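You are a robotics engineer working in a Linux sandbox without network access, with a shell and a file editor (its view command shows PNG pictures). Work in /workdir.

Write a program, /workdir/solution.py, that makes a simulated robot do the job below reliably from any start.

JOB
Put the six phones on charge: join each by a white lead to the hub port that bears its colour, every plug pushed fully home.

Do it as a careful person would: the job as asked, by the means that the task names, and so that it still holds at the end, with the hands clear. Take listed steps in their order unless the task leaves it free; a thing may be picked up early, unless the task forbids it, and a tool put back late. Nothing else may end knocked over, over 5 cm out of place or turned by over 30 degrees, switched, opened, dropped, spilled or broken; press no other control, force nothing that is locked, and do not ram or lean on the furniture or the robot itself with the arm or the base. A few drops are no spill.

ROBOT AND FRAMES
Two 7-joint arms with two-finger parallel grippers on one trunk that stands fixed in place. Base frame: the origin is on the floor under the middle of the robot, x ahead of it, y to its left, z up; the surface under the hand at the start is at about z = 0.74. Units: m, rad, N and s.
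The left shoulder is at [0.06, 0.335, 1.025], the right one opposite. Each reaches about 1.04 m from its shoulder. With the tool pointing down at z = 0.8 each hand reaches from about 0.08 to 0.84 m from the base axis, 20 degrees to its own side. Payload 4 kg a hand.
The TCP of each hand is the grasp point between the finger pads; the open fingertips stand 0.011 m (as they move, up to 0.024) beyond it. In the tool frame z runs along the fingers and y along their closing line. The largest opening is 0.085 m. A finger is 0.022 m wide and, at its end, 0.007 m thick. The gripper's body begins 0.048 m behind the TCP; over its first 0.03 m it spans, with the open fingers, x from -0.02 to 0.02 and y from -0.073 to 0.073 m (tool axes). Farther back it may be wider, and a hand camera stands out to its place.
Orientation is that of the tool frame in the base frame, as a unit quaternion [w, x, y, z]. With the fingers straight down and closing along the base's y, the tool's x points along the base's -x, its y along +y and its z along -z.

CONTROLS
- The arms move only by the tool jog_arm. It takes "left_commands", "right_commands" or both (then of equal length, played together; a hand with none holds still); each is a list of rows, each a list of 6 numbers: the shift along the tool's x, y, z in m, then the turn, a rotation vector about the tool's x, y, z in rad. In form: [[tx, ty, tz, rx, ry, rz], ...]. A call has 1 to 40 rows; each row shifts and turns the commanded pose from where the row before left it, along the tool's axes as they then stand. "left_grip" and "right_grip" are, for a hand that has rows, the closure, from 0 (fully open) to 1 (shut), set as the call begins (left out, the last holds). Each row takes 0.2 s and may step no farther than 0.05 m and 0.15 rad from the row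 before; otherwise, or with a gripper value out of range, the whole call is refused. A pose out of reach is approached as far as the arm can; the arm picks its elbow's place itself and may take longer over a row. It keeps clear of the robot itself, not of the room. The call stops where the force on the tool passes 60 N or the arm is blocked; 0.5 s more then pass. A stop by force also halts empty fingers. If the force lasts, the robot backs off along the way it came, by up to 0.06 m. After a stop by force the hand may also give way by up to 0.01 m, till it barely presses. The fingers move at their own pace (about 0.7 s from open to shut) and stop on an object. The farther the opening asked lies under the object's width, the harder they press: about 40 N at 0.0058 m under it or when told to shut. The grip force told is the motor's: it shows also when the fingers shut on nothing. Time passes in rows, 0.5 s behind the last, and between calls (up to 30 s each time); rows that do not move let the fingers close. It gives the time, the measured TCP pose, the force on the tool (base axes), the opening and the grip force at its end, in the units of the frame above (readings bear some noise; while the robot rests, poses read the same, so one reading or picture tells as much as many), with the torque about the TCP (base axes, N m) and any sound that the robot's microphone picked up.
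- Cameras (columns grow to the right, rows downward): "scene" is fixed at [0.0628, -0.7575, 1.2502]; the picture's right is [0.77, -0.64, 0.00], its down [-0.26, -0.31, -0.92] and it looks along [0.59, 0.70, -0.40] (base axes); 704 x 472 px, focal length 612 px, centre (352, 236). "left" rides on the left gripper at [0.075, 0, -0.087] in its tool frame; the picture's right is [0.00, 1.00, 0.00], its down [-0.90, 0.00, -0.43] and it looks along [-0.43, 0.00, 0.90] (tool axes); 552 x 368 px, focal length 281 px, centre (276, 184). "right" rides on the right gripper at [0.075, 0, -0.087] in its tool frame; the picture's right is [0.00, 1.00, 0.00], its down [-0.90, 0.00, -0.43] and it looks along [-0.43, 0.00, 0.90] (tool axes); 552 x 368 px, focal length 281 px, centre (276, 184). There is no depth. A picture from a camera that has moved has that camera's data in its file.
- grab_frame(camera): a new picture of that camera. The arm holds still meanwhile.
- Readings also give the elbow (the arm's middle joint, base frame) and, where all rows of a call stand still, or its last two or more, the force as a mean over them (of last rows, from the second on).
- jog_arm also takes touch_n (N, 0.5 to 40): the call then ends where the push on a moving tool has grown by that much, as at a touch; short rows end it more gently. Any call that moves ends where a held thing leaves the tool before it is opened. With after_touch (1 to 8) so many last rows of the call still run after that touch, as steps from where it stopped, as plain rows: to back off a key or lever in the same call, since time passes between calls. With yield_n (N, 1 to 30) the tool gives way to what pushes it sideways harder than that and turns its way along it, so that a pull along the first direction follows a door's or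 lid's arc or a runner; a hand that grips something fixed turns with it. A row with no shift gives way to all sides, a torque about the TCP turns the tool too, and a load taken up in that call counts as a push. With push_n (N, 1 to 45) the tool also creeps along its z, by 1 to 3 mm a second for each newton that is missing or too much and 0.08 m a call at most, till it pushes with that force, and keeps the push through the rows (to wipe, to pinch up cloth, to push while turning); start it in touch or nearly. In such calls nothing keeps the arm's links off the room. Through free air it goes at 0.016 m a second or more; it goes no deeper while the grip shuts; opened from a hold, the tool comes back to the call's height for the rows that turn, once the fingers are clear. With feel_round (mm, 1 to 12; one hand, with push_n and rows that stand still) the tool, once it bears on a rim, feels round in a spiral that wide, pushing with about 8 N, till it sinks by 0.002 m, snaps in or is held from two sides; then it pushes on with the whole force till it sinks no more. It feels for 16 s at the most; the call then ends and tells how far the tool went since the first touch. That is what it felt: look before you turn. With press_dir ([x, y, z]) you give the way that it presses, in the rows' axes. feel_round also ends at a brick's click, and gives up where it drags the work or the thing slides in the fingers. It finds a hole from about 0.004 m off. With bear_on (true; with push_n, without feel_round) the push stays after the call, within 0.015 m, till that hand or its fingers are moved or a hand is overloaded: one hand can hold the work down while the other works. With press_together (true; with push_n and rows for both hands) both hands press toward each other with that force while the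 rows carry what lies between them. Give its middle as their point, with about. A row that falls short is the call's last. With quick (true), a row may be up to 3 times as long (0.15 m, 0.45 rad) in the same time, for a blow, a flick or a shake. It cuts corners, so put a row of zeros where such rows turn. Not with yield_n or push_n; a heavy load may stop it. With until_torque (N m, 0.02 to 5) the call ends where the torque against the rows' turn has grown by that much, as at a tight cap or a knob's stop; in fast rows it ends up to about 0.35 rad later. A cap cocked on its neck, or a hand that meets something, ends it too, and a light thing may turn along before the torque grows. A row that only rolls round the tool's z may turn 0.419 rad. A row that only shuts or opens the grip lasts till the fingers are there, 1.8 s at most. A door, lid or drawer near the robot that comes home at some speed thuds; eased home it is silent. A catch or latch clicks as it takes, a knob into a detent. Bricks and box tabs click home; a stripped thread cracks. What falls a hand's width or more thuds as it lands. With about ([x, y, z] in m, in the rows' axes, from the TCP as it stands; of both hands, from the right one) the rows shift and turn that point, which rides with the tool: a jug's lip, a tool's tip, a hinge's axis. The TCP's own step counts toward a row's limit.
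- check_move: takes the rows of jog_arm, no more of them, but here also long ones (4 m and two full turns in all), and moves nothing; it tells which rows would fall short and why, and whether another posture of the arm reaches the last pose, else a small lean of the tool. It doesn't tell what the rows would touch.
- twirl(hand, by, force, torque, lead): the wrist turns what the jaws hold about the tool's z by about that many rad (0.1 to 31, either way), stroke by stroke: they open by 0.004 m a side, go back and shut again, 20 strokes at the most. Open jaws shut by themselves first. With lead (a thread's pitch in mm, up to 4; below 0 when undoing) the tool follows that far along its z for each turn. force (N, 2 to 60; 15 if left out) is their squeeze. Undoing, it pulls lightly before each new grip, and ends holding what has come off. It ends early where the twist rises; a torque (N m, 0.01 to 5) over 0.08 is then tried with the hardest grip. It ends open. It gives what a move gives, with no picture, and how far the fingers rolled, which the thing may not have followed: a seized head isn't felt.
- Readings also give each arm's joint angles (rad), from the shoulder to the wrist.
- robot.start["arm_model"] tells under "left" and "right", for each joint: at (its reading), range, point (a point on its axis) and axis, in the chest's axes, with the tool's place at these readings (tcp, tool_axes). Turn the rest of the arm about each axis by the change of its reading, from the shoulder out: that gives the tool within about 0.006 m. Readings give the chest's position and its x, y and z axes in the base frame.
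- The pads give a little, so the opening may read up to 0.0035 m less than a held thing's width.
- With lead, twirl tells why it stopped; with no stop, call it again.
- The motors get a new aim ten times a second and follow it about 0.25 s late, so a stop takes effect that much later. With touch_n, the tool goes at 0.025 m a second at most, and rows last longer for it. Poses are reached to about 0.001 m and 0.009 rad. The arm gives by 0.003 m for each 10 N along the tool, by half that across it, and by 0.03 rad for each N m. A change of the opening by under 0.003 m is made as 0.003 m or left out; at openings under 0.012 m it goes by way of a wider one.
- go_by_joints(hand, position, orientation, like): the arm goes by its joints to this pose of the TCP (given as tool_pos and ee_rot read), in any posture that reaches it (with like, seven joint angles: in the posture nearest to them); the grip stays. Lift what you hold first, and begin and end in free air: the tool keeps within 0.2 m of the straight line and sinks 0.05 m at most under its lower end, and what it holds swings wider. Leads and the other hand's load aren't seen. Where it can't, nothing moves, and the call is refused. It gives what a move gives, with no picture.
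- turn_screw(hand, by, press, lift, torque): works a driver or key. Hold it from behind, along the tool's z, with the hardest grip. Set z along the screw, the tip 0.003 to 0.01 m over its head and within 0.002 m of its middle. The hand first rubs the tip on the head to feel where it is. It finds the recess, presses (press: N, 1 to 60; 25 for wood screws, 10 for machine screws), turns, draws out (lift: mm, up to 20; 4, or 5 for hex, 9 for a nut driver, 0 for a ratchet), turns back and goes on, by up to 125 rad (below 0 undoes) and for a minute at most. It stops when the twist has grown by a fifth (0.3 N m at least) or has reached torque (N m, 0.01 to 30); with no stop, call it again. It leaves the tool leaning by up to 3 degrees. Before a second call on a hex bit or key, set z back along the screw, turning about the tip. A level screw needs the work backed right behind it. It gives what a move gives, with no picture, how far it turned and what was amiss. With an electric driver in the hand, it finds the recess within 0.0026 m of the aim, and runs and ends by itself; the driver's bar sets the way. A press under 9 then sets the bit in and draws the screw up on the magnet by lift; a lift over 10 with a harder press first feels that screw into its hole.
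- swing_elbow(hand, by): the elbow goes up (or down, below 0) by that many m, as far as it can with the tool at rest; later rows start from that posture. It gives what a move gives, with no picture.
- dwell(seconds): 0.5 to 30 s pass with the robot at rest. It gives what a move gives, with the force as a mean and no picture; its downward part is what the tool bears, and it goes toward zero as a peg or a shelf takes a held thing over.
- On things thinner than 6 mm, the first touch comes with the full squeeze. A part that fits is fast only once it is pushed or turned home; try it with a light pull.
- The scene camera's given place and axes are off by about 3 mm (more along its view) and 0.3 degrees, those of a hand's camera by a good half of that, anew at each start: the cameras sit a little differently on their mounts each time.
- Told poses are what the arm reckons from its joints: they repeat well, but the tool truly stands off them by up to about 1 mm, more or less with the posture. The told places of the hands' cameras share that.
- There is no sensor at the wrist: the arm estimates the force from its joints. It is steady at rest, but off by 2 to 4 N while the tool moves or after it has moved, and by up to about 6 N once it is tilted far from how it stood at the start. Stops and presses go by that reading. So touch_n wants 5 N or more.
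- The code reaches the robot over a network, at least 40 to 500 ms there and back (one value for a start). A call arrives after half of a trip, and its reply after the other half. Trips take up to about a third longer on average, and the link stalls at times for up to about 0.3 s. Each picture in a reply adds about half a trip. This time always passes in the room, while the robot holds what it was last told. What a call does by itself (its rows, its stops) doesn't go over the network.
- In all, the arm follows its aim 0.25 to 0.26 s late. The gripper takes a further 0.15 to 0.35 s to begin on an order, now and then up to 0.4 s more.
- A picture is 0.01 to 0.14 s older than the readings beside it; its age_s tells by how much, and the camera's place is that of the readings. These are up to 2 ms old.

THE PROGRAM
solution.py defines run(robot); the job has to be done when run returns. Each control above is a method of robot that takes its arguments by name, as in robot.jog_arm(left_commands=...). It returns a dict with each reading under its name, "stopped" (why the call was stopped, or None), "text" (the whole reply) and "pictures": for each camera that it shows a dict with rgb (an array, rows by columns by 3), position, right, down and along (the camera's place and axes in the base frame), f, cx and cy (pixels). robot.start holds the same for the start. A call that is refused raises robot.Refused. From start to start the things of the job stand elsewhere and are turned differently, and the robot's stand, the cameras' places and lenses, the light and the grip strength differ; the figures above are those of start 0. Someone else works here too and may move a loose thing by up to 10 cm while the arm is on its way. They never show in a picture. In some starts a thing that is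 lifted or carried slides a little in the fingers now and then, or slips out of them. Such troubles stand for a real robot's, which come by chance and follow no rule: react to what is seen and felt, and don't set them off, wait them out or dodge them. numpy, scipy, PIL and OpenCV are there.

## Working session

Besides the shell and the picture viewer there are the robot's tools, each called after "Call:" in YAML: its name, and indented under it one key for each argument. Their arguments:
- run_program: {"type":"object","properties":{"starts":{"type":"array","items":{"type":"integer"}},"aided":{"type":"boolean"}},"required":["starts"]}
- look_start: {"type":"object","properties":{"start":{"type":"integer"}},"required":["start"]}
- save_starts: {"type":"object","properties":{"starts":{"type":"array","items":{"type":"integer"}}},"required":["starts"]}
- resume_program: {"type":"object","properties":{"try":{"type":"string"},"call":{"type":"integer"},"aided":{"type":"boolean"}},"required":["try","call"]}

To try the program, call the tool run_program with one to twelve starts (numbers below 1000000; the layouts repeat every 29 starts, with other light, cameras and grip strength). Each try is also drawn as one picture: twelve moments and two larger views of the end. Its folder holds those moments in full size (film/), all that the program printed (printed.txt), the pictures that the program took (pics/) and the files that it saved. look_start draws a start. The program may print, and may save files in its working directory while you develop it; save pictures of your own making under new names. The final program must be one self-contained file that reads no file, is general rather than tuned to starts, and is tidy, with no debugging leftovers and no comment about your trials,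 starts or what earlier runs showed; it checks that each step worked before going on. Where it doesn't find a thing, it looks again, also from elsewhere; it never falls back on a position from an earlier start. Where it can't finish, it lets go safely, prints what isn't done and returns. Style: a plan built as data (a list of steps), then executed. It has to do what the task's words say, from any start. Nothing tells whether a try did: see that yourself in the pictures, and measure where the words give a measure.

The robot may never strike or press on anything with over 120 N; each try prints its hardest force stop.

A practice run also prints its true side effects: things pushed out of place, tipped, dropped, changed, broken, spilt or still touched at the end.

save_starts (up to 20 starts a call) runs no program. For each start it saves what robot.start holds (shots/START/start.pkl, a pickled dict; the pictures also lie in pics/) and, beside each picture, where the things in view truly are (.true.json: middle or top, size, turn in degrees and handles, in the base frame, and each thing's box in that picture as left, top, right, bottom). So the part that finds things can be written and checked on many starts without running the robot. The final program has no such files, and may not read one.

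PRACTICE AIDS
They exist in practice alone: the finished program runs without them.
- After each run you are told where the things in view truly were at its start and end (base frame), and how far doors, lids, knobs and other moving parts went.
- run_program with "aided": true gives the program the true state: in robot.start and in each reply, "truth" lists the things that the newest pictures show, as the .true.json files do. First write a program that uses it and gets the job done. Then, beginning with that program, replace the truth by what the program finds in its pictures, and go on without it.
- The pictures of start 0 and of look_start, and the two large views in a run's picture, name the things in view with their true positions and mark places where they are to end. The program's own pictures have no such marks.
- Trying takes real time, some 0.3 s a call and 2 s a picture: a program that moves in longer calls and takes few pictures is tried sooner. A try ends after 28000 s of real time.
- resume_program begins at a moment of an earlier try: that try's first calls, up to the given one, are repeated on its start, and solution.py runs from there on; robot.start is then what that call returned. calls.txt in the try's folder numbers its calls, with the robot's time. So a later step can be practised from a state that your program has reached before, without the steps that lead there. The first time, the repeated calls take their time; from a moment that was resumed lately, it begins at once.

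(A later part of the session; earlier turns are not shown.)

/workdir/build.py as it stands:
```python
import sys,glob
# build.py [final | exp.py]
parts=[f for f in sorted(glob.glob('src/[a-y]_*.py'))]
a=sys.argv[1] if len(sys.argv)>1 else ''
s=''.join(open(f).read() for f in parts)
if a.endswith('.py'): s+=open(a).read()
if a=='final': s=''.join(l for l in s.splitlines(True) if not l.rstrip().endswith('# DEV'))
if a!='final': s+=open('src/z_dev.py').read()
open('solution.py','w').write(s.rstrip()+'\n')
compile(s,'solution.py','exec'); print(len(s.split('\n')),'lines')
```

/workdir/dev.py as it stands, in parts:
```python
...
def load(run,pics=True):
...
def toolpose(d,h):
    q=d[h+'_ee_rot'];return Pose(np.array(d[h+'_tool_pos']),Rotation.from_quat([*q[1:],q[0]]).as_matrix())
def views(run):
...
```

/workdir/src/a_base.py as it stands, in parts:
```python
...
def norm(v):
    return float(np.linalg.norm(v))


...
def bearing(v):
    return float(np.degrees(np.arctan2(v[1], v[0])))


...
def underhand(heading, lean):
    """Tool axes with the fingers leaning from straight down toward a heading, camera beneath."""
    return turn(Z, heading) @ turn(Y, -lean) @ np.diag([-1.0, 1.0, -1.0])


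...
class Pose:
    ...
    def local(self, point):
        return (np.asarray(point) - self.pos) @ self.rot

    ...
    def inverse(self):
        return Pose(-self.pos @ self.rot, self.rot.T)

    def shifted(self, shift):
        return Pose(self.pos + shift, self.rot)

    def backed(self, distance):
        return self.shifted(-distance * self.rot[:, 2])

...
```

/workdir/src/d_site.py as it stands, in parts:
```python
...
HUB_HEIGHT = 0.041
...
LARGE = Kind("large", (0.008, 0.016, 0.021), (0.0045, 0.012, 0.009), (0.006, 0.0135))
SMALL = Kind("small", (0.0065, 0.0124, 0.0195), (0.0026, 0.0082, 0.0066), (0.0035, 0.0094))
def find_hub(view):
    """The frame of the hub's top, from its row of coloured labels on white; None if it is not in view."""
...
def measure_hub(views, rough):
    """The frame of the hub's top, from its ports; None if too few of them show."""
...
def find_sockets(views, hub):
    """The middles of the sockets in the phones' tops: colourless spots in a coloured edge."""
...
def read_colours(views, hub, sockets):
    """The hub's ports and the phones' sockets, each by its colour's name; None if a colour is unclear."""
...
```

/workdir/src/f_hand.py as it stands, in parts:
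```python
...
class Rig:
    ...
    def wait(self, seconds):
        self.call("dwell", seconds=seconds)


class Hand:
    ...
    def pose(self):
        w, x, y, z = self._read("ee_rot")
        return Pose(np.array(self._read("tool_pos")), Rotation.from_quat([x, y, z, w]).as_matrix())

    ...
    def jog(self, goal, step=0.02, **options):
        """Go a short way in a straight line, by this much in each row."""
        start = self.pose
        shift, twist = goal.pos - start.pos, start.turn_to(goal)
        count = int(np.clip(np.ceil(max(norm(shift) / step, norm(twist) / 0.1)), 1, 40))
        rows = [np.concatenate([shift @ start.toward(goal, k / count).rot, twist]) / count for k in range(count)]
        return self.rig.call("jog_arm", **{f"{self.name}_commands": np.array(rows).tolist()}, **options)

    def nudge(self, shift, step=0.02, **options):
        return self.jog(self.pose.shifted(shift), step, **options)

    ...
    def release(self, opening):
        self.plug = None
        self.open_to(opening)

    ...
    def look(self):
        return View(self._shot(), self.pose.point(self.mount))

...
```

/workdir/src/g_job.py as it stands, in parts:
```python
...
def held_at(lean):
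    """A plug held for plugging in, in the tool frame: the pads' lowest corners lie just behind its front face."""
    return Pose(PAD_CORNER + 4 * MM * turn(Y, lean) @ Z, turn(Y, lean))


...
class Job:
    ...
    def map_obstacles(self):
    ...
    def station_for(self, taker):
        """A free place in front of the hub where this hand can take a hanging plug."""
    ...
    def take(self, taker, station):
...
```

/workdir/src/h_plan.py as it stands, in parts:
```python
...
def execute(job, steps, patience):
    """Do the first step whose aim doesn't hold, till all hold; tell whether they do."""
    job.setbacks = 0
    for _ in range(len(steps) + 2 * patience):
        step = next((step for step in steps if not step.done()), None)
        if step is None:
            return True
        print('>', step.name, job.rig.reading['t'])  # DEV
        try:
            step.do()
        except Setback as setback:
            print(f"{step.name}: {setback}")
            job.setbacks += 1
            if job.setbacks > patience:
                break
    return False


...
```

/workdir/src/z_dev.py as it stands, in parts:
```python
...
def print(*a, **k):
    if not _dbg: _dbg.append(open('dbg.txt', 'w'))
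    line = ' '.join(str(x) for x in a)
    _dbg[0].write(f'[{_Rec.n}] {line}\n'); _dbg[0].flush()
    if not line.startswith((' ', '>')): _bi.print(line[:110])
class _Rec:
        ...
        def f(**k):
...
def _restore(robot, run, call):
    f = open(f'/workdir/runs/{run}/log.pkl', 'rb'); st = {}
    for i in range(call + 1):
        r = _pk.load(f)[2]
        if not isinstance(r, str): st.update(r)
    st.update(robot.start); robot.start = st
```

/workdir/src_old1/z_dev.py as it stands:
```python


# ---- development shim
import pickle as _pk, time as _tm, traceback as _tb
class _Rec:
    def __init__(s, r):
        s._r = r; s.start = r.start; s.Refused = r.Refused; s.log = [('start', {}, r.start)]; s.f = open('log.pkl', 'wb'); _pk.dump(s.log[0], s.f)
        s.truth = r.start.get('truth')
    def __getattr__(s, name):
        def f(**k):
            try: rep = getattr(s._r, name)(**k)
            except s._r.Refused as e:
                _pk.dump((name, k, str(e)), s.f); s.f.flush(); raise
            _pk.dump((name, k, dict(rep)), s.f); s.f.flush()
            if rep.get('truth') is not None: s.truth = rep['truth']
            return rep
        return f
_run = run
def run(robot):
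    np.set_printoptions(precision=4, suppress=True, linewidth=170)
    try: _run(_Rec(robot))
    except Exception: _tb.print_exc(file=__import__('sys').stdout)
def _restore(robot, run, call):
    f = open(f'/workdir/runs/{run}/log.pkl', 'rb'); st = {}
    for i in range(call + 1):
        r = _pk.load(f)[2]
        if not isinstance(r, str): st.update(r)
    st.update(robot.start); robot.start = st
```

Call:
run_program:
  starts: [0,1,2,3,4,7]
  aided: true

```text
start 0: the program ran to its end; ended at 1319 s after 763 calls; force stops 0; side effects: none; picture: runs/019_start0/film.png
truly, at the start (base frame, m): white charging lead middle [0.623, 0.325, 0.742]; large lead plug middle [0.748, 0.356, 0.744], turned -85.0 degrees; small lead plug middle [0.751, 0.314, 0.743], turned -85.0 degrees; white charging lead middle [0.611, 0.237, 0.742]; large lead plug middle [0.735, 0.205, 0.744], turned -114.0 degrees; small lead plug middle [0.718, 0.167, 0.743], turned -114.0 degrees; white charging lead middle [0.465, 0.127, 0.742]; large lead plug middle [0.585, 0.161, 0.744], turned -75.0 degrees; small lead plug middle [0.596, 0.12, 0.743], turned -75.0 degrees; white charging lead middle [0.64, -0.23, 0.744]; large lead plug middle [0.744, -0.152, 0.744], turned -89.0 degrees; small lead plug middle [0.744, -0.194, 0.743], turned -89.0 degrees; white charging lead middle [0.658, -0.397, 0.745]; large lead plug middle [0.784, -0.367, 0.744], turned -94.0 degrees; small lead plug middle [0.781, -0.409, 0.743], turned -94.0 degrees; white charging lead middle [0.585, -0.422, 0.742]
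truly, at the end (base frame, m): white charging lead middle [0.611, 0.071, 0.841]; large lead plug middle [0.523, 0.013, 0.793], turned -90.0 degrees; small lead plug middle [0.6, 0.039, 0.908], turned -87.0 degrees; white charging lead middle [0.633, 0.076, 0.846]; large lead plug middle [0.522, 0.055, 0.793], turned -92.0 degrees; small lead plug middle [0.662, 0.039, 0.929], turned -87.0 degrees; white charging lead middle [0.627, 0.017, 0.893]; large lead plug middle [0.522, -0.029, 0.793], turned -90.0 degrees; small lead plug middle [0.662, -0.05, 0.929], turned -89.0 degrees; white charging lead middle [0.64, -0.23, 0.744]; large lead plug middle [0.744, -0.152, 0.744], turned -89.0 degrees; small lead plug middle [0.744, -0.194, 0.743], turned -90.0 degrees; white charging lead middle [0.6, -0.007, 0.885]; large lead plug middle [0.522, -0.071, 0.793], turned -90.0 degrees; small lead plug middle [0.6, -0.05, 0.907], turned -88.0 degrees; white charging lead middle [0.641, -0.081, 0.91]
USING TRUTH [-21.  12.  -2.] 176.0 4
take its other plug: the hanging plug was lost from sight
pick a lead up: the fingers missed the plug
pick a lead up: the fingers missed the plug
pick a lead up: the fingers missed the plug
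pick a lead up: the left arm has no safe way to [0.767 0.049 1.047]
pick a lead up: the left arm has no safe way to [0.767 0.049 1.047]
pick a lead up: the left arm has no safe way to [0.767 0.049 1.047]

start 1: the program ran to its end; ended at 1746 s after 837 calls; force stops 0; side effects: none; picture: runs/019_start1/film.png
truly, at the start (base frame, m): white charging lead middle [0.549, 0.336, 0.742]; large lead plug middle [0.656, 0.311, 0.744], turned -135.0 degrees; small lead plug middle [0.668, 0.261, 0.743], turned -110.0 degrees; white charging lead middle [0.482, 0.346, 0.743]; large lead plug middle [0.601, 0.308, 0.744], turned -116.0 degrees; small lead plug middle [0.588, 0.269, 0.743], turned -115.0 degrees; white charging lead middle [0.404, 0.138, 0.742]; large lead plug middle [0.522, 0.179, 0.744], turned -73.0 degrees; small lead plug middle [0.534, 0.139, 0.743], turned -73.0 degrees; white charging lead middle [0.509, -0.294, 0.743]; large lead plug middle [0.634, -0.297, 0.744], turned -97.0 degrees; small lead plug middle [0.632, -0.34, 0.743], turned -98.0 degrees; white charging lead middle [0.457, -0.279, 0.744]; large lead plug middle [0.586, -0.271, 0.744], turned -95.0 degrees; small lead plug middle [0.58, -0.307, 0.743], turned -95.0 degrees; white charging lead middle [0.385, -0.456, 0.742]
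truly, at the end (base frame, m): white charging lead middle [0.52, 0.07, 0.857]; large lead plug middle [0.422, 0.013, 0.793], turned -91.0 degrees; small lead plug middle [0.499, 0.038, 0.907], turned -87.0 degrees; white charging lead middle [0.527, 0.015, 0.897]; large lead plug middle [0.422, -0.029, 0.793], turned -91.0 degrees; small lead plug middle [0.561, -0.05, 0.929], turned -87.0 degrees; white charging lead middle [0.54, 0.064, 0.847]; large lead plug middle [0.422, 0.055, 0.793], turned -91.0 degrees; small lead plug middle [0.562, 0.038, 0.929], turned -87.0 degrees; white charging lead middle [0.518, -0.013, 0.9]; large lead plug middle [0.423, -0.071, 0.793], turned -90.0 degrees; small lead plug middle [0.5, -0.05, 0.907], turned -87.0 degrees; white charging lead middle [0.533, -0.072, 0.907]; large lead plug middle [0.422, -0.113, 0.793], turned -90.0 degrees; small lead plug middle [0.562, -0.138, 0.929], turned -87.0 degrees; white charging lead middle [0.522, -0.104, 0.908]
USING TRUTH [12. -7.  5.] 127.0 4
USING TRUTH [13.  0. 13.] 48.0 3
take its other plug: the hanging plug was lost from sight

start 2: the program ran to its end; ended at 641 s after 301 calls; force stops 0; side effects: charge lead a is still touched; charge lead b is still touched; picture: runs/019_start2/film.png
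truly, at the start (base frame, m): white charging lead middle [0.503, 0.407, 0.742]; large lead plug middle [0.631, 0.402, 0.744], turned -102.0 degrees; small lead plug middle [0.622, 0.361, 0.743], turned -102.0 degrees; white charging lead middle [0.552, 0.293, 0.742]; large lead plug middle [0.679, 0.312, 0.744], turned -91.0 degrees; small lead plug middle [0.678, 0.27, 0.743], turned -91.0 degrees; white charging lead middle [0.545, 0.178, 0.742]; large lead plug middle [0.668, 0.199, 0.744], turned -83.0 degrees; small lead plug middle [0.673, 0.157, 0.743], turned -83.0 degrees; white charging lead middle [0.557, -0.319, 0.744]; large lead plug middle [0.666, -0.254, 0.744], turned -69.0 degrees; small lead plug middle [0.676, -0.275, 0.744], turned -63.0 degrees; white charging lead middle [0.578, -0.299, 0.743]; large lead plug middle [0.697, -0.345, 0.744], turned -115.0 degrees; small lead plug middle [0.679, -0.379, 0.744], turned -116.0 degrees; white charging lead middle [0.476, -0.331, 0.744]
truly, at the end (base frame, m): white charging lead middle [0.503, 0.407, 0.742]; large lead plug middle [0.631, 0.402, 0.744], turned -102.0 degrees; small lead plug middle [0.622, 0.361, 0.743], turned -102.0 degrees; white charging lead middle [0.379, -0.174, 1.048]; large lead plug middle [0.371, -0.167, 0.819], turned 156.0 degrees; small lead plug middle [0.372, -0.204, 1.215], turned 0.0 degrees; white charging lead middle [0.545, 0.178, 0.742]; large lead plug middle [0.668, 0.199, 0.744], turned -83.0 degrees; small lead plug middle [0.673, 0.157, 0.743], turned -83.0 degrees; white charging lead middle [0.557, -0.319, 0.744]; large lead plug middle [0.666, -0.254, 0.744], turned -69.0 degrees; small lead plug middle [0.676, -0.275, 0.744], turned -63.0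 degrees; white charging lead middle [0.578, -0.299, 0.743]; large lead plug middle [0.697, -0.345, 0.744], turned -115.0 degrees; small lead plug middle [0.679, -0.379, 0.744], turned -116.0 degrees; white charging lead middle [0.476, -0.331, 0.744]

start 3: the program ran to its end; ended at 1749 s after 734 calls; force stops 0; side effects: charge lead b is still touched; picture: runs/019_start3/film.png
truly, at the start (base frame, m): white charging lead middle [0.386, 0.468, 0.742]; large lead plug middle [0.514, 0.468, 0.744], turned -100.0 degrees; small lead plug middle [0.507, 0.426, 0.743], turned -100.0 degrees; white charging lead middle [0.517, 0.363, 0.743]; large lead plug middle [0.641, 0.4, 0.744], turned -83.0 degrees; small lead plug middle [0.644, 0.361, 0.743], turned -85.0 degrees; white charging lead middle [0.498, 0.34, 0.744]; large lead plug middle [0.62, 0.298, 0.744], turned -120.0 degrees; small lead plug middle [0.6, 0.261, 0.743], turned -118.0 degrees; white charging lead middle [0.589, -0.058, 0.796]; large lead plug middle [0.675, -0.033, 0.744], turned -89.0 degrees; small lead plug middle [0.675, -0.075, 0.744], turned -89.0 degrees; white charging lead middle [0.521, -0.154, 0.742]; large lead plug middle [0.649, -0.157, 0.744], turned -101.0 degrees; small lead plug middle [0.641, -0.198, 0.743], turned -101.0 degrees; white charging lead middle [0.444, -0.242, 0.742]
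truly, at the end (base frame, m): white charging lead middle [0.531, 0.113, 0.895]; large lead plug middle [0.422, 0.071, 0.793], turned -90.0 degrees; small lead plug middle [0.562, 0.051, 0.929], turned -87.0 degrees; white charging lead middle [0.511, 0.17, 0.848]; large lead plug middle [0.422, 0.113, 0.793], turned -90.0 degrees; small lead plug middle [0.5, 0.138, 0.907], turned -87.0 degrees; white charging lead middle [0.542, 0.162, 0.847]; large lead plug middle [0.422, 0.155, 0.793], turned -91.0 degrees; small lead plug middle [0.562, 0.138, 0.929], turned -87.0 degrees; white charging lead middle [0.337, -0.079, 1.032]; large lead plug middle [0.326, -0.078, 0.812], turned 147.0 degrees; small lead plug middle [0.319, -0.111, 1.19], turned 34.0 degrees; white charging lead middle [0.52, 0.084, 0.9]; large lead plug middle [0.423, 0.029, 0.793], turned -90.0 degrees; small lead plug middle [0.5, 0.051, 0.907], turned -89.0 degrees; white charging lead middle [0.444, -0.242, 0.742]
USING TRUTH [11. -6.  6.] 128.0 4
USING TRUTH [13. -2. 10.] 51.0 5
plug into the yellow port: go_by_joints was refused: it found no way there; nothing moved
USING TRUTH [  4. -13.  -1.] -148.0 19
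take its other plug: the hanging plug was lost from sight
USING TRUTH [  1. -13.   0.] -149.0 18
USING TRUTH [ 21. -10.  22.] 115.0 51
USING TRUTH [ 7. -1. -1.] 146.0 50
hold both plugs tip first: the hanging plug was lost from sight
USING TRUTH [ 23. -13.  21.] 113.0 50
USING TRUTH [ 3. -1.  0.] 147.0 50
take its other plug: the hanging plug was lost from sight
USING TRUTH [23. -9. 21.] 113.0 50
USING TRUTH [ 7. -4. -1.] 147.0 50
take its other plug: the hanging plug was lost from sight
USING TRUTH [ 22. -15.  21.] 114.0 51
USING TRUTH [ 2.  1. -1.] 147.0 50
take its other plug: the hanging plug was lost from sight
USING TRUTH [ 21. -17.  20.] 114.0 51
USING TRUTH [3. 1. 0.] 147.0 51
take its other plug: the hanging plug was lost from sight

start 4: the program ran to its end; ended at 1554 s after 767 calls; force stops 0; side effects: none; picture: runs/019_start4/film.png
truly, at the start (base frame, m): white charging lead middle [0.451, 0.394, 0.74]; large lead plug middle [0.574, 0.359, 0.744], turned -115.0 degrees; small lead plug middle [0.556, 0.321, 0.743], turned -115.0 degrees; white charging lead middle [0.311, 0.254, 0.742]; large lead plug middle [0.438, 0.271, 0.744], turned -92.0 degrees; small lead plug middle [0.436, 0.229, 0.743], turned -92.0 degrees; white charging lead middle [0.445, 0.152, 0.742]; large lead plug middle [0.573, 0.143, 0.744], turned -103.0 degrees; small lead plug middle [0.563, 0.102, 0.743], turned -103.0 degrees; white charging lead middle [0.508, -0.219, 0.744]; large lead plug middle [0.596, -0.126, 0.744], turned -89.0 degrees; small lead plug middle [0.597, -0.168, 0.743], turned -89.0 degrees; white charging lead middle [0.399, -0.405, 0.743]; large lead plug middle [0.49, -0.315, 0.744], turned -57.0 degrees; small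 lead plug middle [0.515, -0.349, 0.743], turned -54.0 degrees; white charging lead middle [0.39, -0.362, 0.743]
truly, at the end (base frame, m): white charging lead middle [0.453, 0.084, 0.815]; large lead plug middle [0.372, 0.013, 0.793], turned -90.0 degrees; small lead plug middle [0.445, 0.059, 0.9], turned 21.0 degrees; white charging lead middle [0.486, 0.06, 0.841]; large lead plug middle [0.372, 0.055, 0.793], turned -91.0 degrees; white charging lead middle [0.484, -0.07, 0.906]; large lead plug middle [0.372, -0.113, 0.793], turned -92.0 degrees; white charging lead middle [0.459, -0.021, 0.901]; large lead plug middle [0.372, -0.071, 0.793], turned -90.0 degrees; small lead plug middle [0.45, -0.051, 0.908], turned -88.0 degrees; white charging lead middle [0.49, -0.005, 0.901]; large lead plug middle [0.372, -0.029, 0.793], turned -91.0 degrees; white charging lead middle [0.505, -0.327, 0.742]; yellow phone middle [0.45, -0.049, 0.822], turned -90.0 degrees; blue phone middle [0.45, -0.138, 0.822], turned -90.0 degrees; red phone middle [0.45, 0.038, 0.822], turned -90.0 degrees
USING TRUTH [12. -9.  6.] 126.0 3
USING TRUTH [-16.  13.  12.] -54.0 20
USING TRUTH [10. -9.  6.] 126.0 2
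pick a lead up: the plug is not where it was
pick a lead up: the fingers missed the plug
pick a lead up: the fingers missed the plug
pick a lead up: the plug is not where it was
pick a lead up: the plug is not where it was
pick a lead up: the plug is not where it was

start 7: the program ran to its end; ended at 541 s after 231 calls; force stops 0; side effects: charge lead a is still touched; picture: runs/019_start7/film.png
truly, at the start (base frame, m): white charging lead middle [0.658, 0.172, 0.742]; large lead plug middle [0.717, 0.129, 0.744], turned -61.0 degrees; small lead plug middle [0.737, 0.092, 0.743], turned -61.0 degrees; white charging lead middle [0.502, 0.142, 0.742]; large lead plug middle [0.627, 0.172, 0.744], turned -86.0 degrees; small lead plug middle [0.629, 0.13, 0.743], turned -86.0 degrees; white charging lead middle [0.53, 0.034, 0.742]; large lead plug middle [0.642, 0.088, 0.744], turned -64.0 degrees; small lead plug middle [0.66, 0.05, 0.743], turned -64.0 degrees; white charging lead middle [0.588, -0.385, 0.742]; large lead plug middle [0.715, -0.366, 0.744], turned -91.0 degrees; small lead plug middle [0.714, -0.408, 0.743], turned -91.0 degrees; white charging lead middle [0.614, -0.523, 0.743]; large lead plug middle [0.734, -0.484, 0.744], turned -83.0 degrees; small lead plug middle [0.739, -0.526, 0.743], turned -83.0 degrees; white charging lead middle [0.536, -0.486, 0.742]
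truly, at the end (base frame, m): white charging lead middle [0.455, 0.115, 1.051]; large lead plug middle [0.422, 0.099, 1.275], turned -180.0 degrees; small lead plug middle [0.443, 0.125, 0.828], turned -22.0 degrees; white charging lead middle [0.502, 0.142, 0.742]; large lead plug middle [0.627, 0.172, 0.744], turned -86.0 degrees; small lead plug middle [0.629, 0.13, 0.743], turned -86.0 degrees; white charging lead middle [0.637, -0.018, 0.843]; large lead plug middle [0.522, -0.045, 0.793], turned -90.0 degrees; small lead plug middle [0.662, -0.062, 0.929], turned -89.0 degrees; white charging lead middle [0.588, -0.385, 0.742]; large lead plug middle [0.715, -0.366, 0.744], turned -91.0 degrees; small lead plug middle [0.714, -0.408, 0.743], turned -91.0 degrees; white charging lead middle [0.614, -0.523, 0.743]; large lead plug middle [0.734, -0.484, 0.744], turned -83.0 degrees; small lead plug middle [0.739, -0.526, 0.743], turned -83.0 degrees; white charging lead middle [0.536, -0.486, 0.742]
plug into the purple port: go_by_joints was refused: it found no way there; nothing moved
USING TRUTH [25.  4. 20.] -21.0 44
take its other plug: the hanging plug was lost from sight
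USING TRUTH [20.  1. 19.] -22.0 45
take its other plug: the hanging plug was lost from sight
USING TRUTH [21.  5. 19.] -21.0 45
take its other plug: the hanging plug was lost from sight
USING TRUTH [21.  6. 19.] -21.0 45
take its other plug: the hanging plug was lost from sight
USING TRUTH [21. -2. 19.] -22.0 44
take its other plug: the hanging plug was lost from sight
USING TRUTH [21.  5. 19.] -22.0 45
take its other plug: the hanging plug was lost from sight
```

View /workdir/runs/019_start1/film.png

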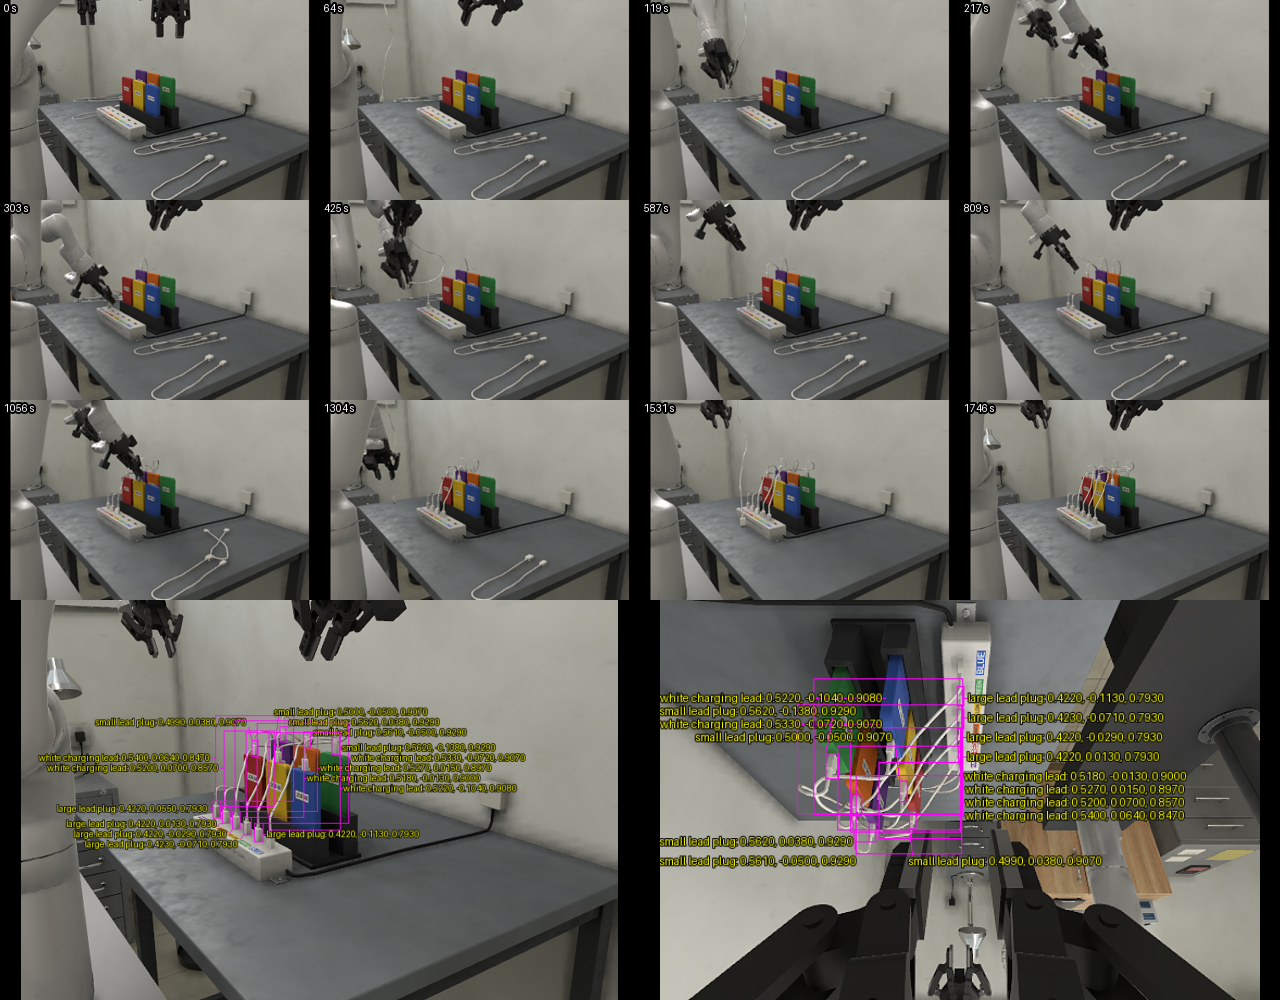

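```bash
cd /workdir; for s in 0 1 2 3 4 7; do echo == $s; grep -h -A1 " hang " runs/019_start$s/dbg.txt | grep -v '^--' | sed 's/^\[[0-9]*\] *far//' | paste - - | tr -s ' ' | cut -c1-120 | head -13; done; tail -n 22 runs/019_start2/dbg.txt | cut -c1-200
```

```text
== 0
[34] hang right [-8. 11. -1.] ypr [11. -0. -1.]	 0.92 err [-0.4 3. -2.8] yaw 2 tilt 1/1
[55] hang left [ 8. 3. 17.] ypr [-23. 19. -18.]	 0.83 err [-0. -0.1 -0.3] yaw 2 tilt 26/27
[156] hang right [-8. 15. 3.] ypr [11. -0. 0.]	 0.91 err [ 0.2 2.1 -1.5] yaw 1 tilt 0/1
[177] hang left [ 8. 5. 13.] ypr [-22. 19. -18.]	 0.84 err [ 0.3 -0.3 -0.5] yaw 2 tilt 26/27
[275] hang right [-6. 1. 1.] ypr [ 7. -0. -7.]	 0.86 err [-0. 1.8 -1.1] yaw 1 tilt 7/8
[296] hang left [ 1. 3. 12.] ypr [ -9. 14. -16.]	 0.91 err [-0.8 -0.9 -0.8] yaw 1 tilt 21/22
[399] hang left [ 6. -8. -4.] ypr [-6. -4. 5.]	 0.87 err [-0.5 -0.3 -1.5] yaw -0 tilt 6/6
[422] hang right [ 3. -8. 20.] ypr [11. 18. 24.]	 0.89 err [-0.3 1.8 -1.6] yaw 0 tilt 30/31
[530] hang left [ 62. -11. 29.] ypr [-39. -2. -24.]	 0.5 
[545] hang left [-5. 3. -3.] ypr [-5. 1. -0.]	 0.87 err [-0.2 -0.7 -0.4] yaw -1 tilt 1/2
[569] hang right [12. 0. 19.] ypr [44. 16. 2.]	 0.83 err [ 0.1 1.7 -0.9] yaw 1 tilt 16/17
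[576] hang right [ 4. 0. -2.] ypr [21. 17. 4.]	 0.86 err [ 0.4 3.6 -2.6] yaw -2 tilt 17/18
== 1
[36] hang right [-5. 8. 1.] ypr [ 6. 1. -6.]	 0.83 err [ 0.1 1.5 -1.3] yaw 1 tilt 6/6
[57] hang left [ 5. -12. 5.] ypr [-31. 2. -3.]	 0.83 err [ 0.3 -3.6 -3.4] yaw 3 tilt 3/3
[197] hang right [-5. 5. 4.] ypr [11. -0. -0.]	 0.79 err [ 0.4 -1.6 0.9] yaw 2 tilt 0/2
[219] hang left [11. -8. 5.] ypr [-44. 3. -1.]	 0.83 err [-0.4 -1.6 -1.1] yaw 2 tilt 4/4
[226] hang left [3. 1. 0.] ypr [-11. 2. -2.]	 0.86 err [ 0.1 -0.6 -1.3] yaw 2 tilt 3/4
[330] hang right [-4. 3. 3.] ypr [12. 0. 0.]	 0.81 err [ 0.7 -0.4 0.4] yaw 4 tilt 1/1
[350] hang left [12. -2. 8.] ypr [-57. 2. -0.]	 0.83 err [-0.3 4. 3.7] yaw -4 tilt 2/4
[357] hang left [ 4. 1. -1.] ypr [-25. 3. -0.]	 0.83 err [-0.2 -1.3 -1.1] yaw 3 tilt 3/4
[463] hang left [-3. -1. -3.] ypr [-9. 0. 1.]	 0.87 err [-0.3 -0.4 -0. ] yaw 2 tilt 1/3
[487] hang right [13. -4. 16.] ypr [60. 2. 1.]	 0.65 err [-0.3 -4.4 3.6] yaw 12 tilt 2/3
[494] hang right [ 3. -3. 1.] ypr [11. 2. 1.]	 0.82 err [ 0.2 -1.4 1.3] yaw 1 tilt 3/3
[592] hang left [-3. -8. -2.] ypr [-5. -0. -2.]	 0.87 err [ 0.6 -0.8 -0.3] yaw 2 tilt 2/2
[615] hang right [12. -1. 16.] ypr [54. 2. 2.]	 0.75 err [ 0.1 -1.8 1.8] yaw 3 tilt 2/4
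== 2
[34] hang right [-4. 9. 2.] ypr [11. -1. 1.]	 0.85 err [ 0.1 -0.4 -0.8] yaw 1 tilt 2/0
[65] hang left [ 6. 2. 14.] ypr [-23. 27. -11.]	 0.84 err [ 0.2 0.1 -0.2] yaw 2 tilt 30/31
[82] hang left [ 3. -1. 12.] ypr [-21. 27. -11.]	 0.87 err [-0.3 -0.7 -0.7] yaw 3 tilt 30/30
[102] hang left [ 3. -2. 11.] ypr [-21. 26. -11.]	 0.83 err [-0.4 -0.8 -1. ] yaw 3 tilt 29/31
[122] hang left [ 4. -0. 11.] ypr [-21. 27. -11.]	 0.89 err [ 0.4 -0.5 0.1] yaw 3 tilt 30/31
[141] hang left [ 3. -2. 11.] ypr [-21. 27. -11.]	 0.85 err [-0.3 -0.3 -0.5] yaw 3 tilt 29/31
[160] hang left [ 2. -3. 10.] ypr [-22. 27. -11.]	 0.85 err [ 0.2 -1. -1. ] yaw 2 tilt 29/31
[179] hang left [ 3. -1. 10.] ypr [-22. 27. -11.]	 0.81 err [0.3 0.2 0.1] yaw 2 tilt 30/31
[198] hang left [ 2. -3. 10.] ypr [-21. 27. -11.]	 0.83 err [-0.1 -0.5 -0.4] yaw 3 tilt 29/31
[217] hang left [ 2. -4. 9.] ypr [-21. 27. -11.]	 0.84 err [-0.1 -1.1 -1.4] yaw 3 tilt 30/31
[237] hang left [ 2. -2. 9.] ypr [-21. 27. -11.]	 0.85 err [-0.2 -0.8 -0.9] yaw 3 tilt 30/31
[257] hang left [ 2. -5. 8.] ypr [-21. 27. -11.]	 0.81 err [ 0.4 -1.3 -1.9] yaw 3 tilt 30/31
[276] hang left [ 2. -5. 8.] ypr [-21. 27. -11.]	 0.83 err [ 0.7 -1.7 -1.9] yaw 3 tilt 29/31
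== 3
[34] hang right [-5. 8. 1.] ypr [14. -0. 1.]	 0.83 err [-0.8 0. -0.4] yaw 2 tilt 1/1
[55] hang left [12. -6. 9.] ypr [-48. 4. -0.]	 0.77 err [0.3 0.1 2.4] yaw -0 tilt 4/4
[62] hang left [ 4. -0. -1.] ypr [-27. 2. -1.]	 0.79 err [ 0.3 -0.9 1.4] yaw -2 tilt 3/4
[158] hang right [-3. 4. 1.] ypr [9. 0. 0.]	 0.87 err [-0. -0.1 0.2] yaw 1 tilt 1/1
[178] hang left [11. 1. 14.] ypr [-57. 2. -2.]	 0.76 err [0. 7.1 7.4] yaw -5 tilt 3/4
[185] hang left [ 5. 1. -0.] ypr [-28. 3. -1.]	 0.74 err [ 0.5 -1.1 0.6] yaw -1 tilt 3/5
[292] hang right [-6. 4. 2.] ypr [ 8. -0. 0.]	 0.87 err [-0.5 -1. 1. ] yaw 1 tilt 1/1
[314] hang left [11. -6. 6.] ypr [-53. 3. 0.]	 0.81 err [0.4 0.1 0.9] yaw -0 tilt 3/4
[321] hang left [ 5. 1. -1.] ypr [-28. 3. -1.]	 0.75 err [ 0.9 -0.9 1.1] yaw -1 tilt 3/4
[433] hang left [-1. -4. -1.] ypr [-7. -1. -1.]	 0.79 err [0.3 0.1 1.1] yaw -3 tilt 1/1
[453] hang right [ 12. -12. 21.] ypr [58. 2. 0.]	 0.81 err [ -1.6 -10.4 10.5] yaw 7 tilt 2/5
[460] hang right [ 3. -1. -1.] ypr [26. 5. -1.]	 0.87 err [ 0. 2.6 -1.7] yaw -1 tilt 5/5
[580] hang left [-14. -69. 36.] ypr [-88. -2. 30.]	 0.41 
== 4
[35] hang right [-7. 8. 2.] ypr [11. 0. -1.]	 0.82 err [-0.3 1.6 -0.2] yaw 3 tilt 1/1
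[58] hang left [13. -4. 10.] ypr [-58. 2. -1.]	 0.78 err [0.5 5. 3.8] yaw -4 tilt 2/3
[65] hang left [5. 2. 1.] ypr [-22. 1. -1.]	 0.71 err [0.5 1.7 0.4] yaw 6 tilt 2/3
[165] hang right [-5. 8. 3.] ypr [ 4. -0. 0.]	 0.76 err [-0.8 0.4 0.9] yaw -3 tilt 0/1
[189] hang left [ 9. -5. 4.] ypr [-45. 3. 1.]	 0.7 err [ 1. 1.3 -0. ] yaw 1 tilt 3/3
[196] hang left [3. 2. 1.] ypr [-9. 2. -0.]	 0.76 err [0.5 2.4 0.7] yaw 3 tilt 2/4
[290] hang left [-2. -4. -2.] ypr [ 2. -1. -1.]	 0.8 err [0.4 1.3 0.4] yaw 2 tilt 1/1
[316] hang right [ 9. -2. 13.] ypr [56. 1. -0.]	 0.67 err [-0. -1.4 3.2] yaw 6 tilt 1/4
[323] hang right [ 3. -1. -2.] ypr [ 6. 2. -2.]	 0.81 err [-0.4 0.6 0.7] yaw 0 tilt 3/4
[426] hang left [13. -4. 14.] ypr [ 9. 2. 30.]	 0.74 err [1.6 1.3 0.7] yaw 9 tilt 31/32
[451] hang right [-32. 47. 51.] ypr [ 87. 2. -19.]	 0.53 
[458] hang right [-3. 4. 1.] ypr [-26. -2. 19.]	 0.81 err [-0.7 2.6 -0.3] yaw 2 tilt 19/19
[564] hang right [-4. 7. 3.] ypr [6. 1. 0.]	 0.8 err [-0.1 1.1 0.4] yaw -2 tilt 1/1
== 7
[34] hang right [-1. 7. 4.] ypr [ 8. -1. -6.]	 0.81 err [ 0.4 0.1 -0.3] yaw 0 tilt 6/8
[55] hang left [ 3. 4. 12.] ypr [-10. 14. -17.]	 0.88 err [ 0.6 -1.4 -1.2] yaw 0 tilt 23/23
[215] hang right [ 46. 111. -25.] ypr [78. -1. -1.]	 0.41 
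[228] hang right [-21. 52. 33.] ypr [77. -1. 31.]	 0.43 
[244]     held 0.56 err [-1.1 -2.9 -1.3] yaw 3 tilt 29/31 moved [0.3 0.1 0.2] grip [ 0.1 -0.1 -4.9] lean 51
[244] > hold both plugs tip first 519.2
[246]    release lean 51.49468441690649 51.0
[257]    hang left [ 2. -5.  8.] ypr [-21.  27. -11.]
[257]     far 0.81 err [ 0.4 -1.3 -1.9] yaw 3 tilt 30/31
[259]     near 0.76 err [-0.6 -3.  -1.9] yaw 3 tilt 30/31
[261]     near 0.59 err [-0.9 -4.2 -1.9] yaw 3 tilt 30/31
[263]     held 0.55 err [-0.5 -3.3 -1.7] yaw 3 tilt 30/31 moved [1.  0.3 0.5] grip [ 1.5 -0.3 -5.1] lean 52
[263] > hold both plugs tip first 559.6
[265]    release lean 51.89474420890182 52.0
[276]    hang left [ 2. -5.  8.] ypr [-21.  27. -11.]
[276]     far 0.83 err [ 0.7 -1.7 -1.9] yaw 3 tilt 29/31
[278]     near 0.78 err [-0.1 -2.  -1.9] yaw 3 tilt 29/31
[280]     near 0.65 err [-0.3 -2.8 -1.9] yaw 3 tilt 29/31
[282]     held 0.55 err [-1.2 -2.9 -1.9] yaw 2 tilt 29/31 moved [-0.1 -0.  -0.1] grip [ 0.7  0.  -3.1] lean 51
[282] > hold both plugs tip first 600.7
[284]    release lean 51.35110237752533 51.0
[295]    hang left [ 2. -3.  9.] ypr [-22.  27. -11.]
[295]     far 0.82 err [ 0.1 -0.3 -0.9] yaw 2 tilt 30/31
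[297]     near 0.77 err [ 0.  -0.3 -0.9] yaw 2 tilt 30/31
[299]     near 0.6 err [ 0.5 -0.2 -0.9] yaw 2 tilt 30/31
[301]     held 0.52 err [ 0.1  0.1 -0.7] yaw 2 tilt 30/31 moved [0.2 0.2 0.1] grip [ 0.1 -0.2 -3.4] lean 52
```

```bash
cd /workdir && cat > t19.py <<'EOF'
from dev import *
def seq(run,a,b):
    L=load('runs/'+run,False);st=dict(L[0][2])
    for i,(n,k,r) in enumerate(L[:b]):
        if isinstance(r,str): print(i,'refused',n);continue
        st.update(r)
        if i>=a and n!='grab_frame':
            l,r_=toolpose(st,'left'),toolpose(st,'right');h=k.get('hand') or ('left' if 'left_commands' in k else 'right');P=toolpose(st,h)
            print(i,n[:3],h[0],P.pos.round(2),'z',P.rot[:,2].round(1),'x',P.rot[:,0].round(1),'d',round(norm(l.pos-r_.pos),3),np.round(st[h+'_joint angles'],1),np.round(st['left_ft_force']),np.round(st['right_ft_force']))
if __name__=='__main__': seq(sys.argv[1],int(sys.argv[2]),int(sys.argv[3]))
EOF
python3 t19.py 019_start0 39 50; python3 t19.py 019_start1 41 52;  grep -n "release lean" runs/019_start[0-7]/dbg.txt | awk -F'[ :]+' '{printf "%s %d/%d; ", substr($1,15,1), $6, $7}'
```

```text
39 jog r [0.42 0.05 0.83] z [-0.1  0.6 -0.8] x [ 0.2 -0.8 -0.6] d 0.457 [ 0.1  0.8 -0.6  1.9 -0.4  0.4 -1.5] [-0. -2.  1.] [0. 1. 0.]
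41 refused go_by_joints
42 go_ l [0.46 0.16 1.13] z [ 0.  -0.9 -0.4] x [ 1.  0. -0.] d 0.329 [-0.3  0.3  0.   1.8 -1.1  1.6  0.6] [ 0. -2.  2.] [ 0.  1. -0.]
43 go_ l [0.42 0.27 1.03] z [-0.  -0.9 -0.3] x [ 0.   0.3 -0.9] d 0.297 [-0.6  0.6  0.   1.9 -0.9  1.6 -0.5] [-0. -3.  2.] [1. 1. 0.]
44 go_ r [ 0.42 -0.08  1.24] z [-0.   0.1 -1. ] x [ 0.  -1.  -0.1] d 0.404 [ 0.4  0.3 -0.3  0.8  0.   1.9 -2.2] [-0. -3.  1.] [ 3.  1. -2.]
45 go_ l [ 0.42 -0.02  0.85] z [-0.  -0.9 -0.3] x [-0.   0.3 -0.9] d 0.395 [ 0.2  1.  -0.   2.1 -1.7  1.2 -0.1] [ 0. -2.  2.] [ 2.  1. -2.]
46 jog l [ 0.42 -0.02  0.85] z [-0.  -0.9 -0.3] x [-0.   0.3 -0.9] d 0.395 [ 0.2  1.  -0.   2.1 -1.7  1.2 -0.1] [ 0. -2.  2.] [ 2.  1. -2.]
47 jog l [0.42 0.04 0.9 ] z [-0.  -0.9 -0.3] x [-0.   0.3 -0.9] d 0.36 [ 0.   0.8  0.1  2.1 -1.5  1.3 -0.2] [ 0. -2.  0.] [ 2.  1. -1.]
48 jog l [0.42 0.04 0.9 ] z [-0.  -0.9 -0.3] x [ 0.   0.3 -0.9] d 0.36 [ 0.   0.8  0.   2.1 -1.5  1.3 -0.2] [ 0. -2.  1.] [ 2.  1. -1.]
49 go_ l [0.4  0.02 0.91] z [ 0.2 -0.7 -0.7] x [-0.2  0.6 -0.7] d 0.343 [ 0.6  0.5  0.5  2.3 -1.7  0.9 -0.7] [-1. -1.  0.] [ 2. -0. -2.]
25 refused go_by_joints
41 jog r [0.32 0.16 0.83] z [-0.1  0.6 -0.8] x [ 0.  -0.8 -0.6] d 0.455 [ 1.   0.7  0.3  1.9 -1.4  0.7 -1.2] [ 1.  1. -5.] [-1.  1.  1.]
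43 go_ l [0.32 0.38 1.03] z [-0.  -0.6 -0.8] x [ 0.   0.8 -0.6] d 0.297 [-0.   0.2  0.9  1.9 -0.5  1.6 -0.5] [-0. -1. -2.] [-1.  0.  1.]
44 go_ r [0.32 0.02 1.07] z [-0.1  0.4 -0.9] x [ 0.  -0.9 -0.4] d 0.368 [ 1.3  0.2  0.8  1.7 -0.5  1.2 -1.9] [ 0. -0. -2.] [ 0.  0. -0.]
45 go_ l [0.32 0.2  0.97] z [ 0.  -0.6 -0.8] x [-0.   0.8 -0.6] d 0.204 [-0.1  0.1  0.   2.3 -0.7  1.  -0.9] [ 1.  1. -3.] [ 1.  0. -0.]
46 go_ l [0.32 0.01 0.91] z [ 0.  -0.6 -0.8] x [-0.   0.8 -0.6] d 0.167 [-0.2  0.5 -0.9  2.2 -0.5  0.2 -1.7] [-0.  0. -2.] [-1. -0. -0.]
47 go_ r [ 0.32 -0.2   1.24] z [-0.   0.1 -1. ] x [ 0.  -1.  -0.1] d 0.388 [ 0.4 -0.   0.   1.3 -0.1  1.9 -2. ] [-0.  1. -2.] [-0.  1. -1.]
48 go_ l [ 0.32 -0.16  0.85] z [ 0.  -0.6 -0.8] x [ 0.   0.8 -0.6] d 0.385 [ 0.4  0.7 -0.6  2.   0.1  0.1 -2.5] [ 1.  1. -3.] [-1.  1. -0.]
49 jog l [ 0.32 -0.16  0.85] z [ 0.  -0.6 -0.8] x [-0.   0.8 -0.6] d 0.385 [ 0.4  0.7 -0.6  2.   0.1  0.1 -2.5] [-0.  0. -3.] [-1.  1.  0.]
50 jog l [ 0.32 -0.12  0.93] z [ 0.  -0.6 -0.8] x [ 0.   0.8 -0.6] d 0.313 [ 0.2  0.6 -0.9  2.   0.1  0.3 -2.5] [-1.  0. -4.] [ 0. -0. -0.]
51 jog l [ 0.32 -0.12  0.93] z [ 0.  -0.6 -0.8] x [-0.   0.8 -0.6] d 0.313 [ 0.2  0.6 -0.9  2.   0.1  0.3 -2.5] [-1.  1. -4.] [ 0.  0. -1.]
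0 75/70; 0 75/70; 0 90/70; 0 74/70; 0 89/70; 1 89/35; 1 90/35; 1 89/35; 1 89/35; 1 89/35; 1 89/35; 2 90/70; 2 51/52; 2 51/52; 2 50/50; 2 51/52; 2 51/51; 2 51/51; 2 51/51; 2 51/52; 2 51/51; 2 51/51; 2 51/52; 2 51/51; 3 90/35; 3 89/35; 3 89/35; 3 89/35; 3 90/35; 3 35/35; 4 90/35; 4 89/35; 4 89/35; 4 90/35; 4 89/35; 7 90/70; 
```

```bash
cd /workdir && cat >> src/z_dev.py <<'EOF'
def _pp(p): return None if p is None else (p.pos, p.rot)
def _snap(job):
    d = dict(hub=_pp(job.hub), ports=job.ports, sockets=job.sockets, plugged=[(c, k.name) for c, k in job.plugged], tried=job.tried,
             hands=[(h.mount, _pp(h.plug)) for h in job.rig.hands])
    with open('state.pkl', 'ab') as f: _pk.dump((_Rec.n, d), f)
def _resume(robot, run, call):
    _restore(robot, run, call); f = open(f'/workdir/runs/{run}/state.pkl', 'rb'); job = Job(robot)
    while f.peek(1):
        n, x = _pk.load(f)
        if n <= call: d = x
    job.hub = Pose(*d['hub']); job.table = job.hub.shifted(-HUB_HEIGHT * Z); job.ports, job.sockets, job.tried = d['ports'], d['sockets'], d['tried']
    job.map_obstacles(); job.plugged = {(c, LARGE if k == 'large' else SMALL) for c, k in d['plugged']}
    for h, (m, p) in zip(job.rig.hands, d['hands']): h.mount, h.plug = m, p and Pose(*p)
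    return job
EOF
python3 - <<'EOF'
s=open('/workdir/src/h_plan.py').read()
s=s.replace("        print('>', step.name, job.rig.reading['t'])  # DEV\n","        print('>', step.name, job.rig.reading['t']); _snap(job)  # DEV\n")
open('/workdir/src/h_plan.py','w').write(s)
EOF
cat > t20.py <<'EOF'
# make a state.pkl for an old run at a call
from dev import *
run,call=sys.argv[1],int(sys.argv[2])
VV=views('runs/'+run);V=[v[2] for v in VV if v[1]=='left'][1:4];rough=find_hub(V[0]);hub=measure_hub(V[1:],rough)
ports,sockets=read_colours(V[1:],hub,find_sockets(V[1:],hub))
m=[toolpose(v[3],v[1]).local(v[2].eye) for v in VV[:2]]
pl=[None if a=='-' else (held_at(float(a)).pos,held_at(float(a)).rot) for a in sys.argv[3:5]]
pickle.dump((call,dict(hub=(hub.pos,hub.rot),ports=ports,sockets=sockets,plugged=[],tried=[],hands=list(zip(m,pl)))),open(f'runs/{run}/state.pkl','wb'))
L=load('runs/'+run,False);print('calls.txt number',call-sum(isinstance(r,str) for n,k,r in L[:call+1]))
EOF
grep -n ">" runs/019_start2/dbg.txt | head -6; python3 t20.py 019_start2 88 51 35
cat > exp4.py <<'EOF'
def run(robot):
    j=_resume(robot,'019_start2',88);L,R=j.rig.hands
    st=j.station_for(L)
    for pull,over in ((6,0),(12,0),(6,35)):
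        p=L.pose*L.plug
        L.jog(Pose(p.pos+.01*Z,underhand(bearing(p.rot[:,1])-90,over))*L.plug.inverse())
        z=L.pose.pos[2];r=L.nudge(-.07*Z,step=.004,touch_n=pull)
        print('pulled',pull,over,round(z-L.pose.pos[2],3),L.force,R.force,bool(r['stopped']))
        j.rig.wait(1);L.look()
        L.nudge((z-L.pose.pos[2])*Z)
        L.release(.05);L.jog(L.pose.backed(.06).shifted(.03*Z))
        j.take(L,st)
EOF
python3 build.py exp4.py
```

```text
1:[9] > pick a lead up 19.0
3:[22] > take its other plug 49.0
9:[41] > hold both plugs tip first 88.0
18:[71] > hold both plugs tip first 153.9
25:[89] > hold both plugs tip first 187.5
32:[109] > hold both plugs tip first 228.7
calls.txt number 86
1597 lines
```

```bash
cd /workdir && python3 t20.py 019_start2 89 51 35 && sed -i 's/,88)/,89)/' exp4.py && python3 build.py exp4.py && sed -n 86,89p runs/019_start2/calls.txt | cut -c1-100
```

```text
calls.txt number 87
1597 lines
86 187.5 s jog_arm
87 187.7 s grab_frame
88 193.7 s go_by_joints
89 194.5 s go_by_joints
```

Call:
resume_program:
  try: "019_start2"
  call: 87
  aided: true

```text
start 2: the program ran to its end; ended at 359 s after 71 calls; force stops 0; side effects: charge lead a is still touched; charge lead b is still touched; picture: runs/020_start2/film.png
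truly, at the start (base frame, m): white charging lead middle [0.503, 0.407, 0.742]; large lead plug middle [0.631, 0.402, 0.744], turned -102.0 degrees; small lead plug middle [0.622, 0.361, 0.743], turned -102.0 degrees; white charging lead middle [0.552, 0.293, 0.742]; large lead plug middle [0.679, 0.312, 0.744], turned -91.0 degrees; small lead plug middle [0.678, 0.27, 0.743], turned -91.0 degrees; white charging lead middle [0.545, 0.178, 0.742]; large lead plug middle [0.668, 0.199, 0.744], turned -83.0 degrees; small lead plug middle [0.673, 0.157, 0.743], turned -83.0 degrees; white charging lead middle [0.557, -0.319, 0.744]; large lead plug middle [0.666, -0.254, 0.744], turned -69.0 degrees; small lead plug middle [0.676, -0.275, 0.744], turned -63.0 degrees; white charging lead middle [0.578, -0.299, 0.743]; large lead plug middle [0.697, -0.345, 0.744], turned -115.0 degrees; small lead plug middle [0.679, -0.379, 0.744], turned -116.0 degrees; white charging lead middle [0.476, -0.331, 0.744]
truly, at the end (base frame, m): white charging lead middle [0.503, 0.407, 0.742]; large lead plug middle [0.631, 0.402, 0.744], turned -102.0 degrees; small lead plug middle [0.622, 0.361, 0.743], turned -102.0 degrees; white charging lead middle [0.385, -0.165, 1.044]; large lead plug middle [0.377, -0.16, 0.807], turned 178.0 degrees; small lead plug middle [0.38, -0.183, 1.239], turned 0.0 degrees; white charging lead middle [0.545, 0.178, 0.742]; large lead plug middle [0.668, 0.199, 0.744], turned -83.0 degrees; small lead plug middle [0.673, 0.157, 0.743], turned -83.0 degrees; white charging lead middle [0.557, -0.319, 0.744]; large lead plug middle [0.666, -0.254, 0.744], turned -69.0 degrees; small lead plug middle [0.676, -0.275, 0.744], turned -63.0 degrees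; white charging lead middle [0.578, -0.299, 0.743]; large lead plug middle [0.697, -0.345, 0.744], turned -115.0 degrees; small lead plug middle [0.679, -0.379, 0.744], turned -116.0 degrees; white charging lead middle [0.476, -0.331, 0.744]
pulled 6 0 0.055 [-1.9  3.4 -1.2] [-0.4 -0.6 -3.1] True
pulled 12 0 0.041 [-1.1  1.4  3.2] [-1.  -0.8 -6.2] True
pulled 6 35 0.021 [-2.1  3.5  1.9] [-0.7  0.4 -4. ] True
```

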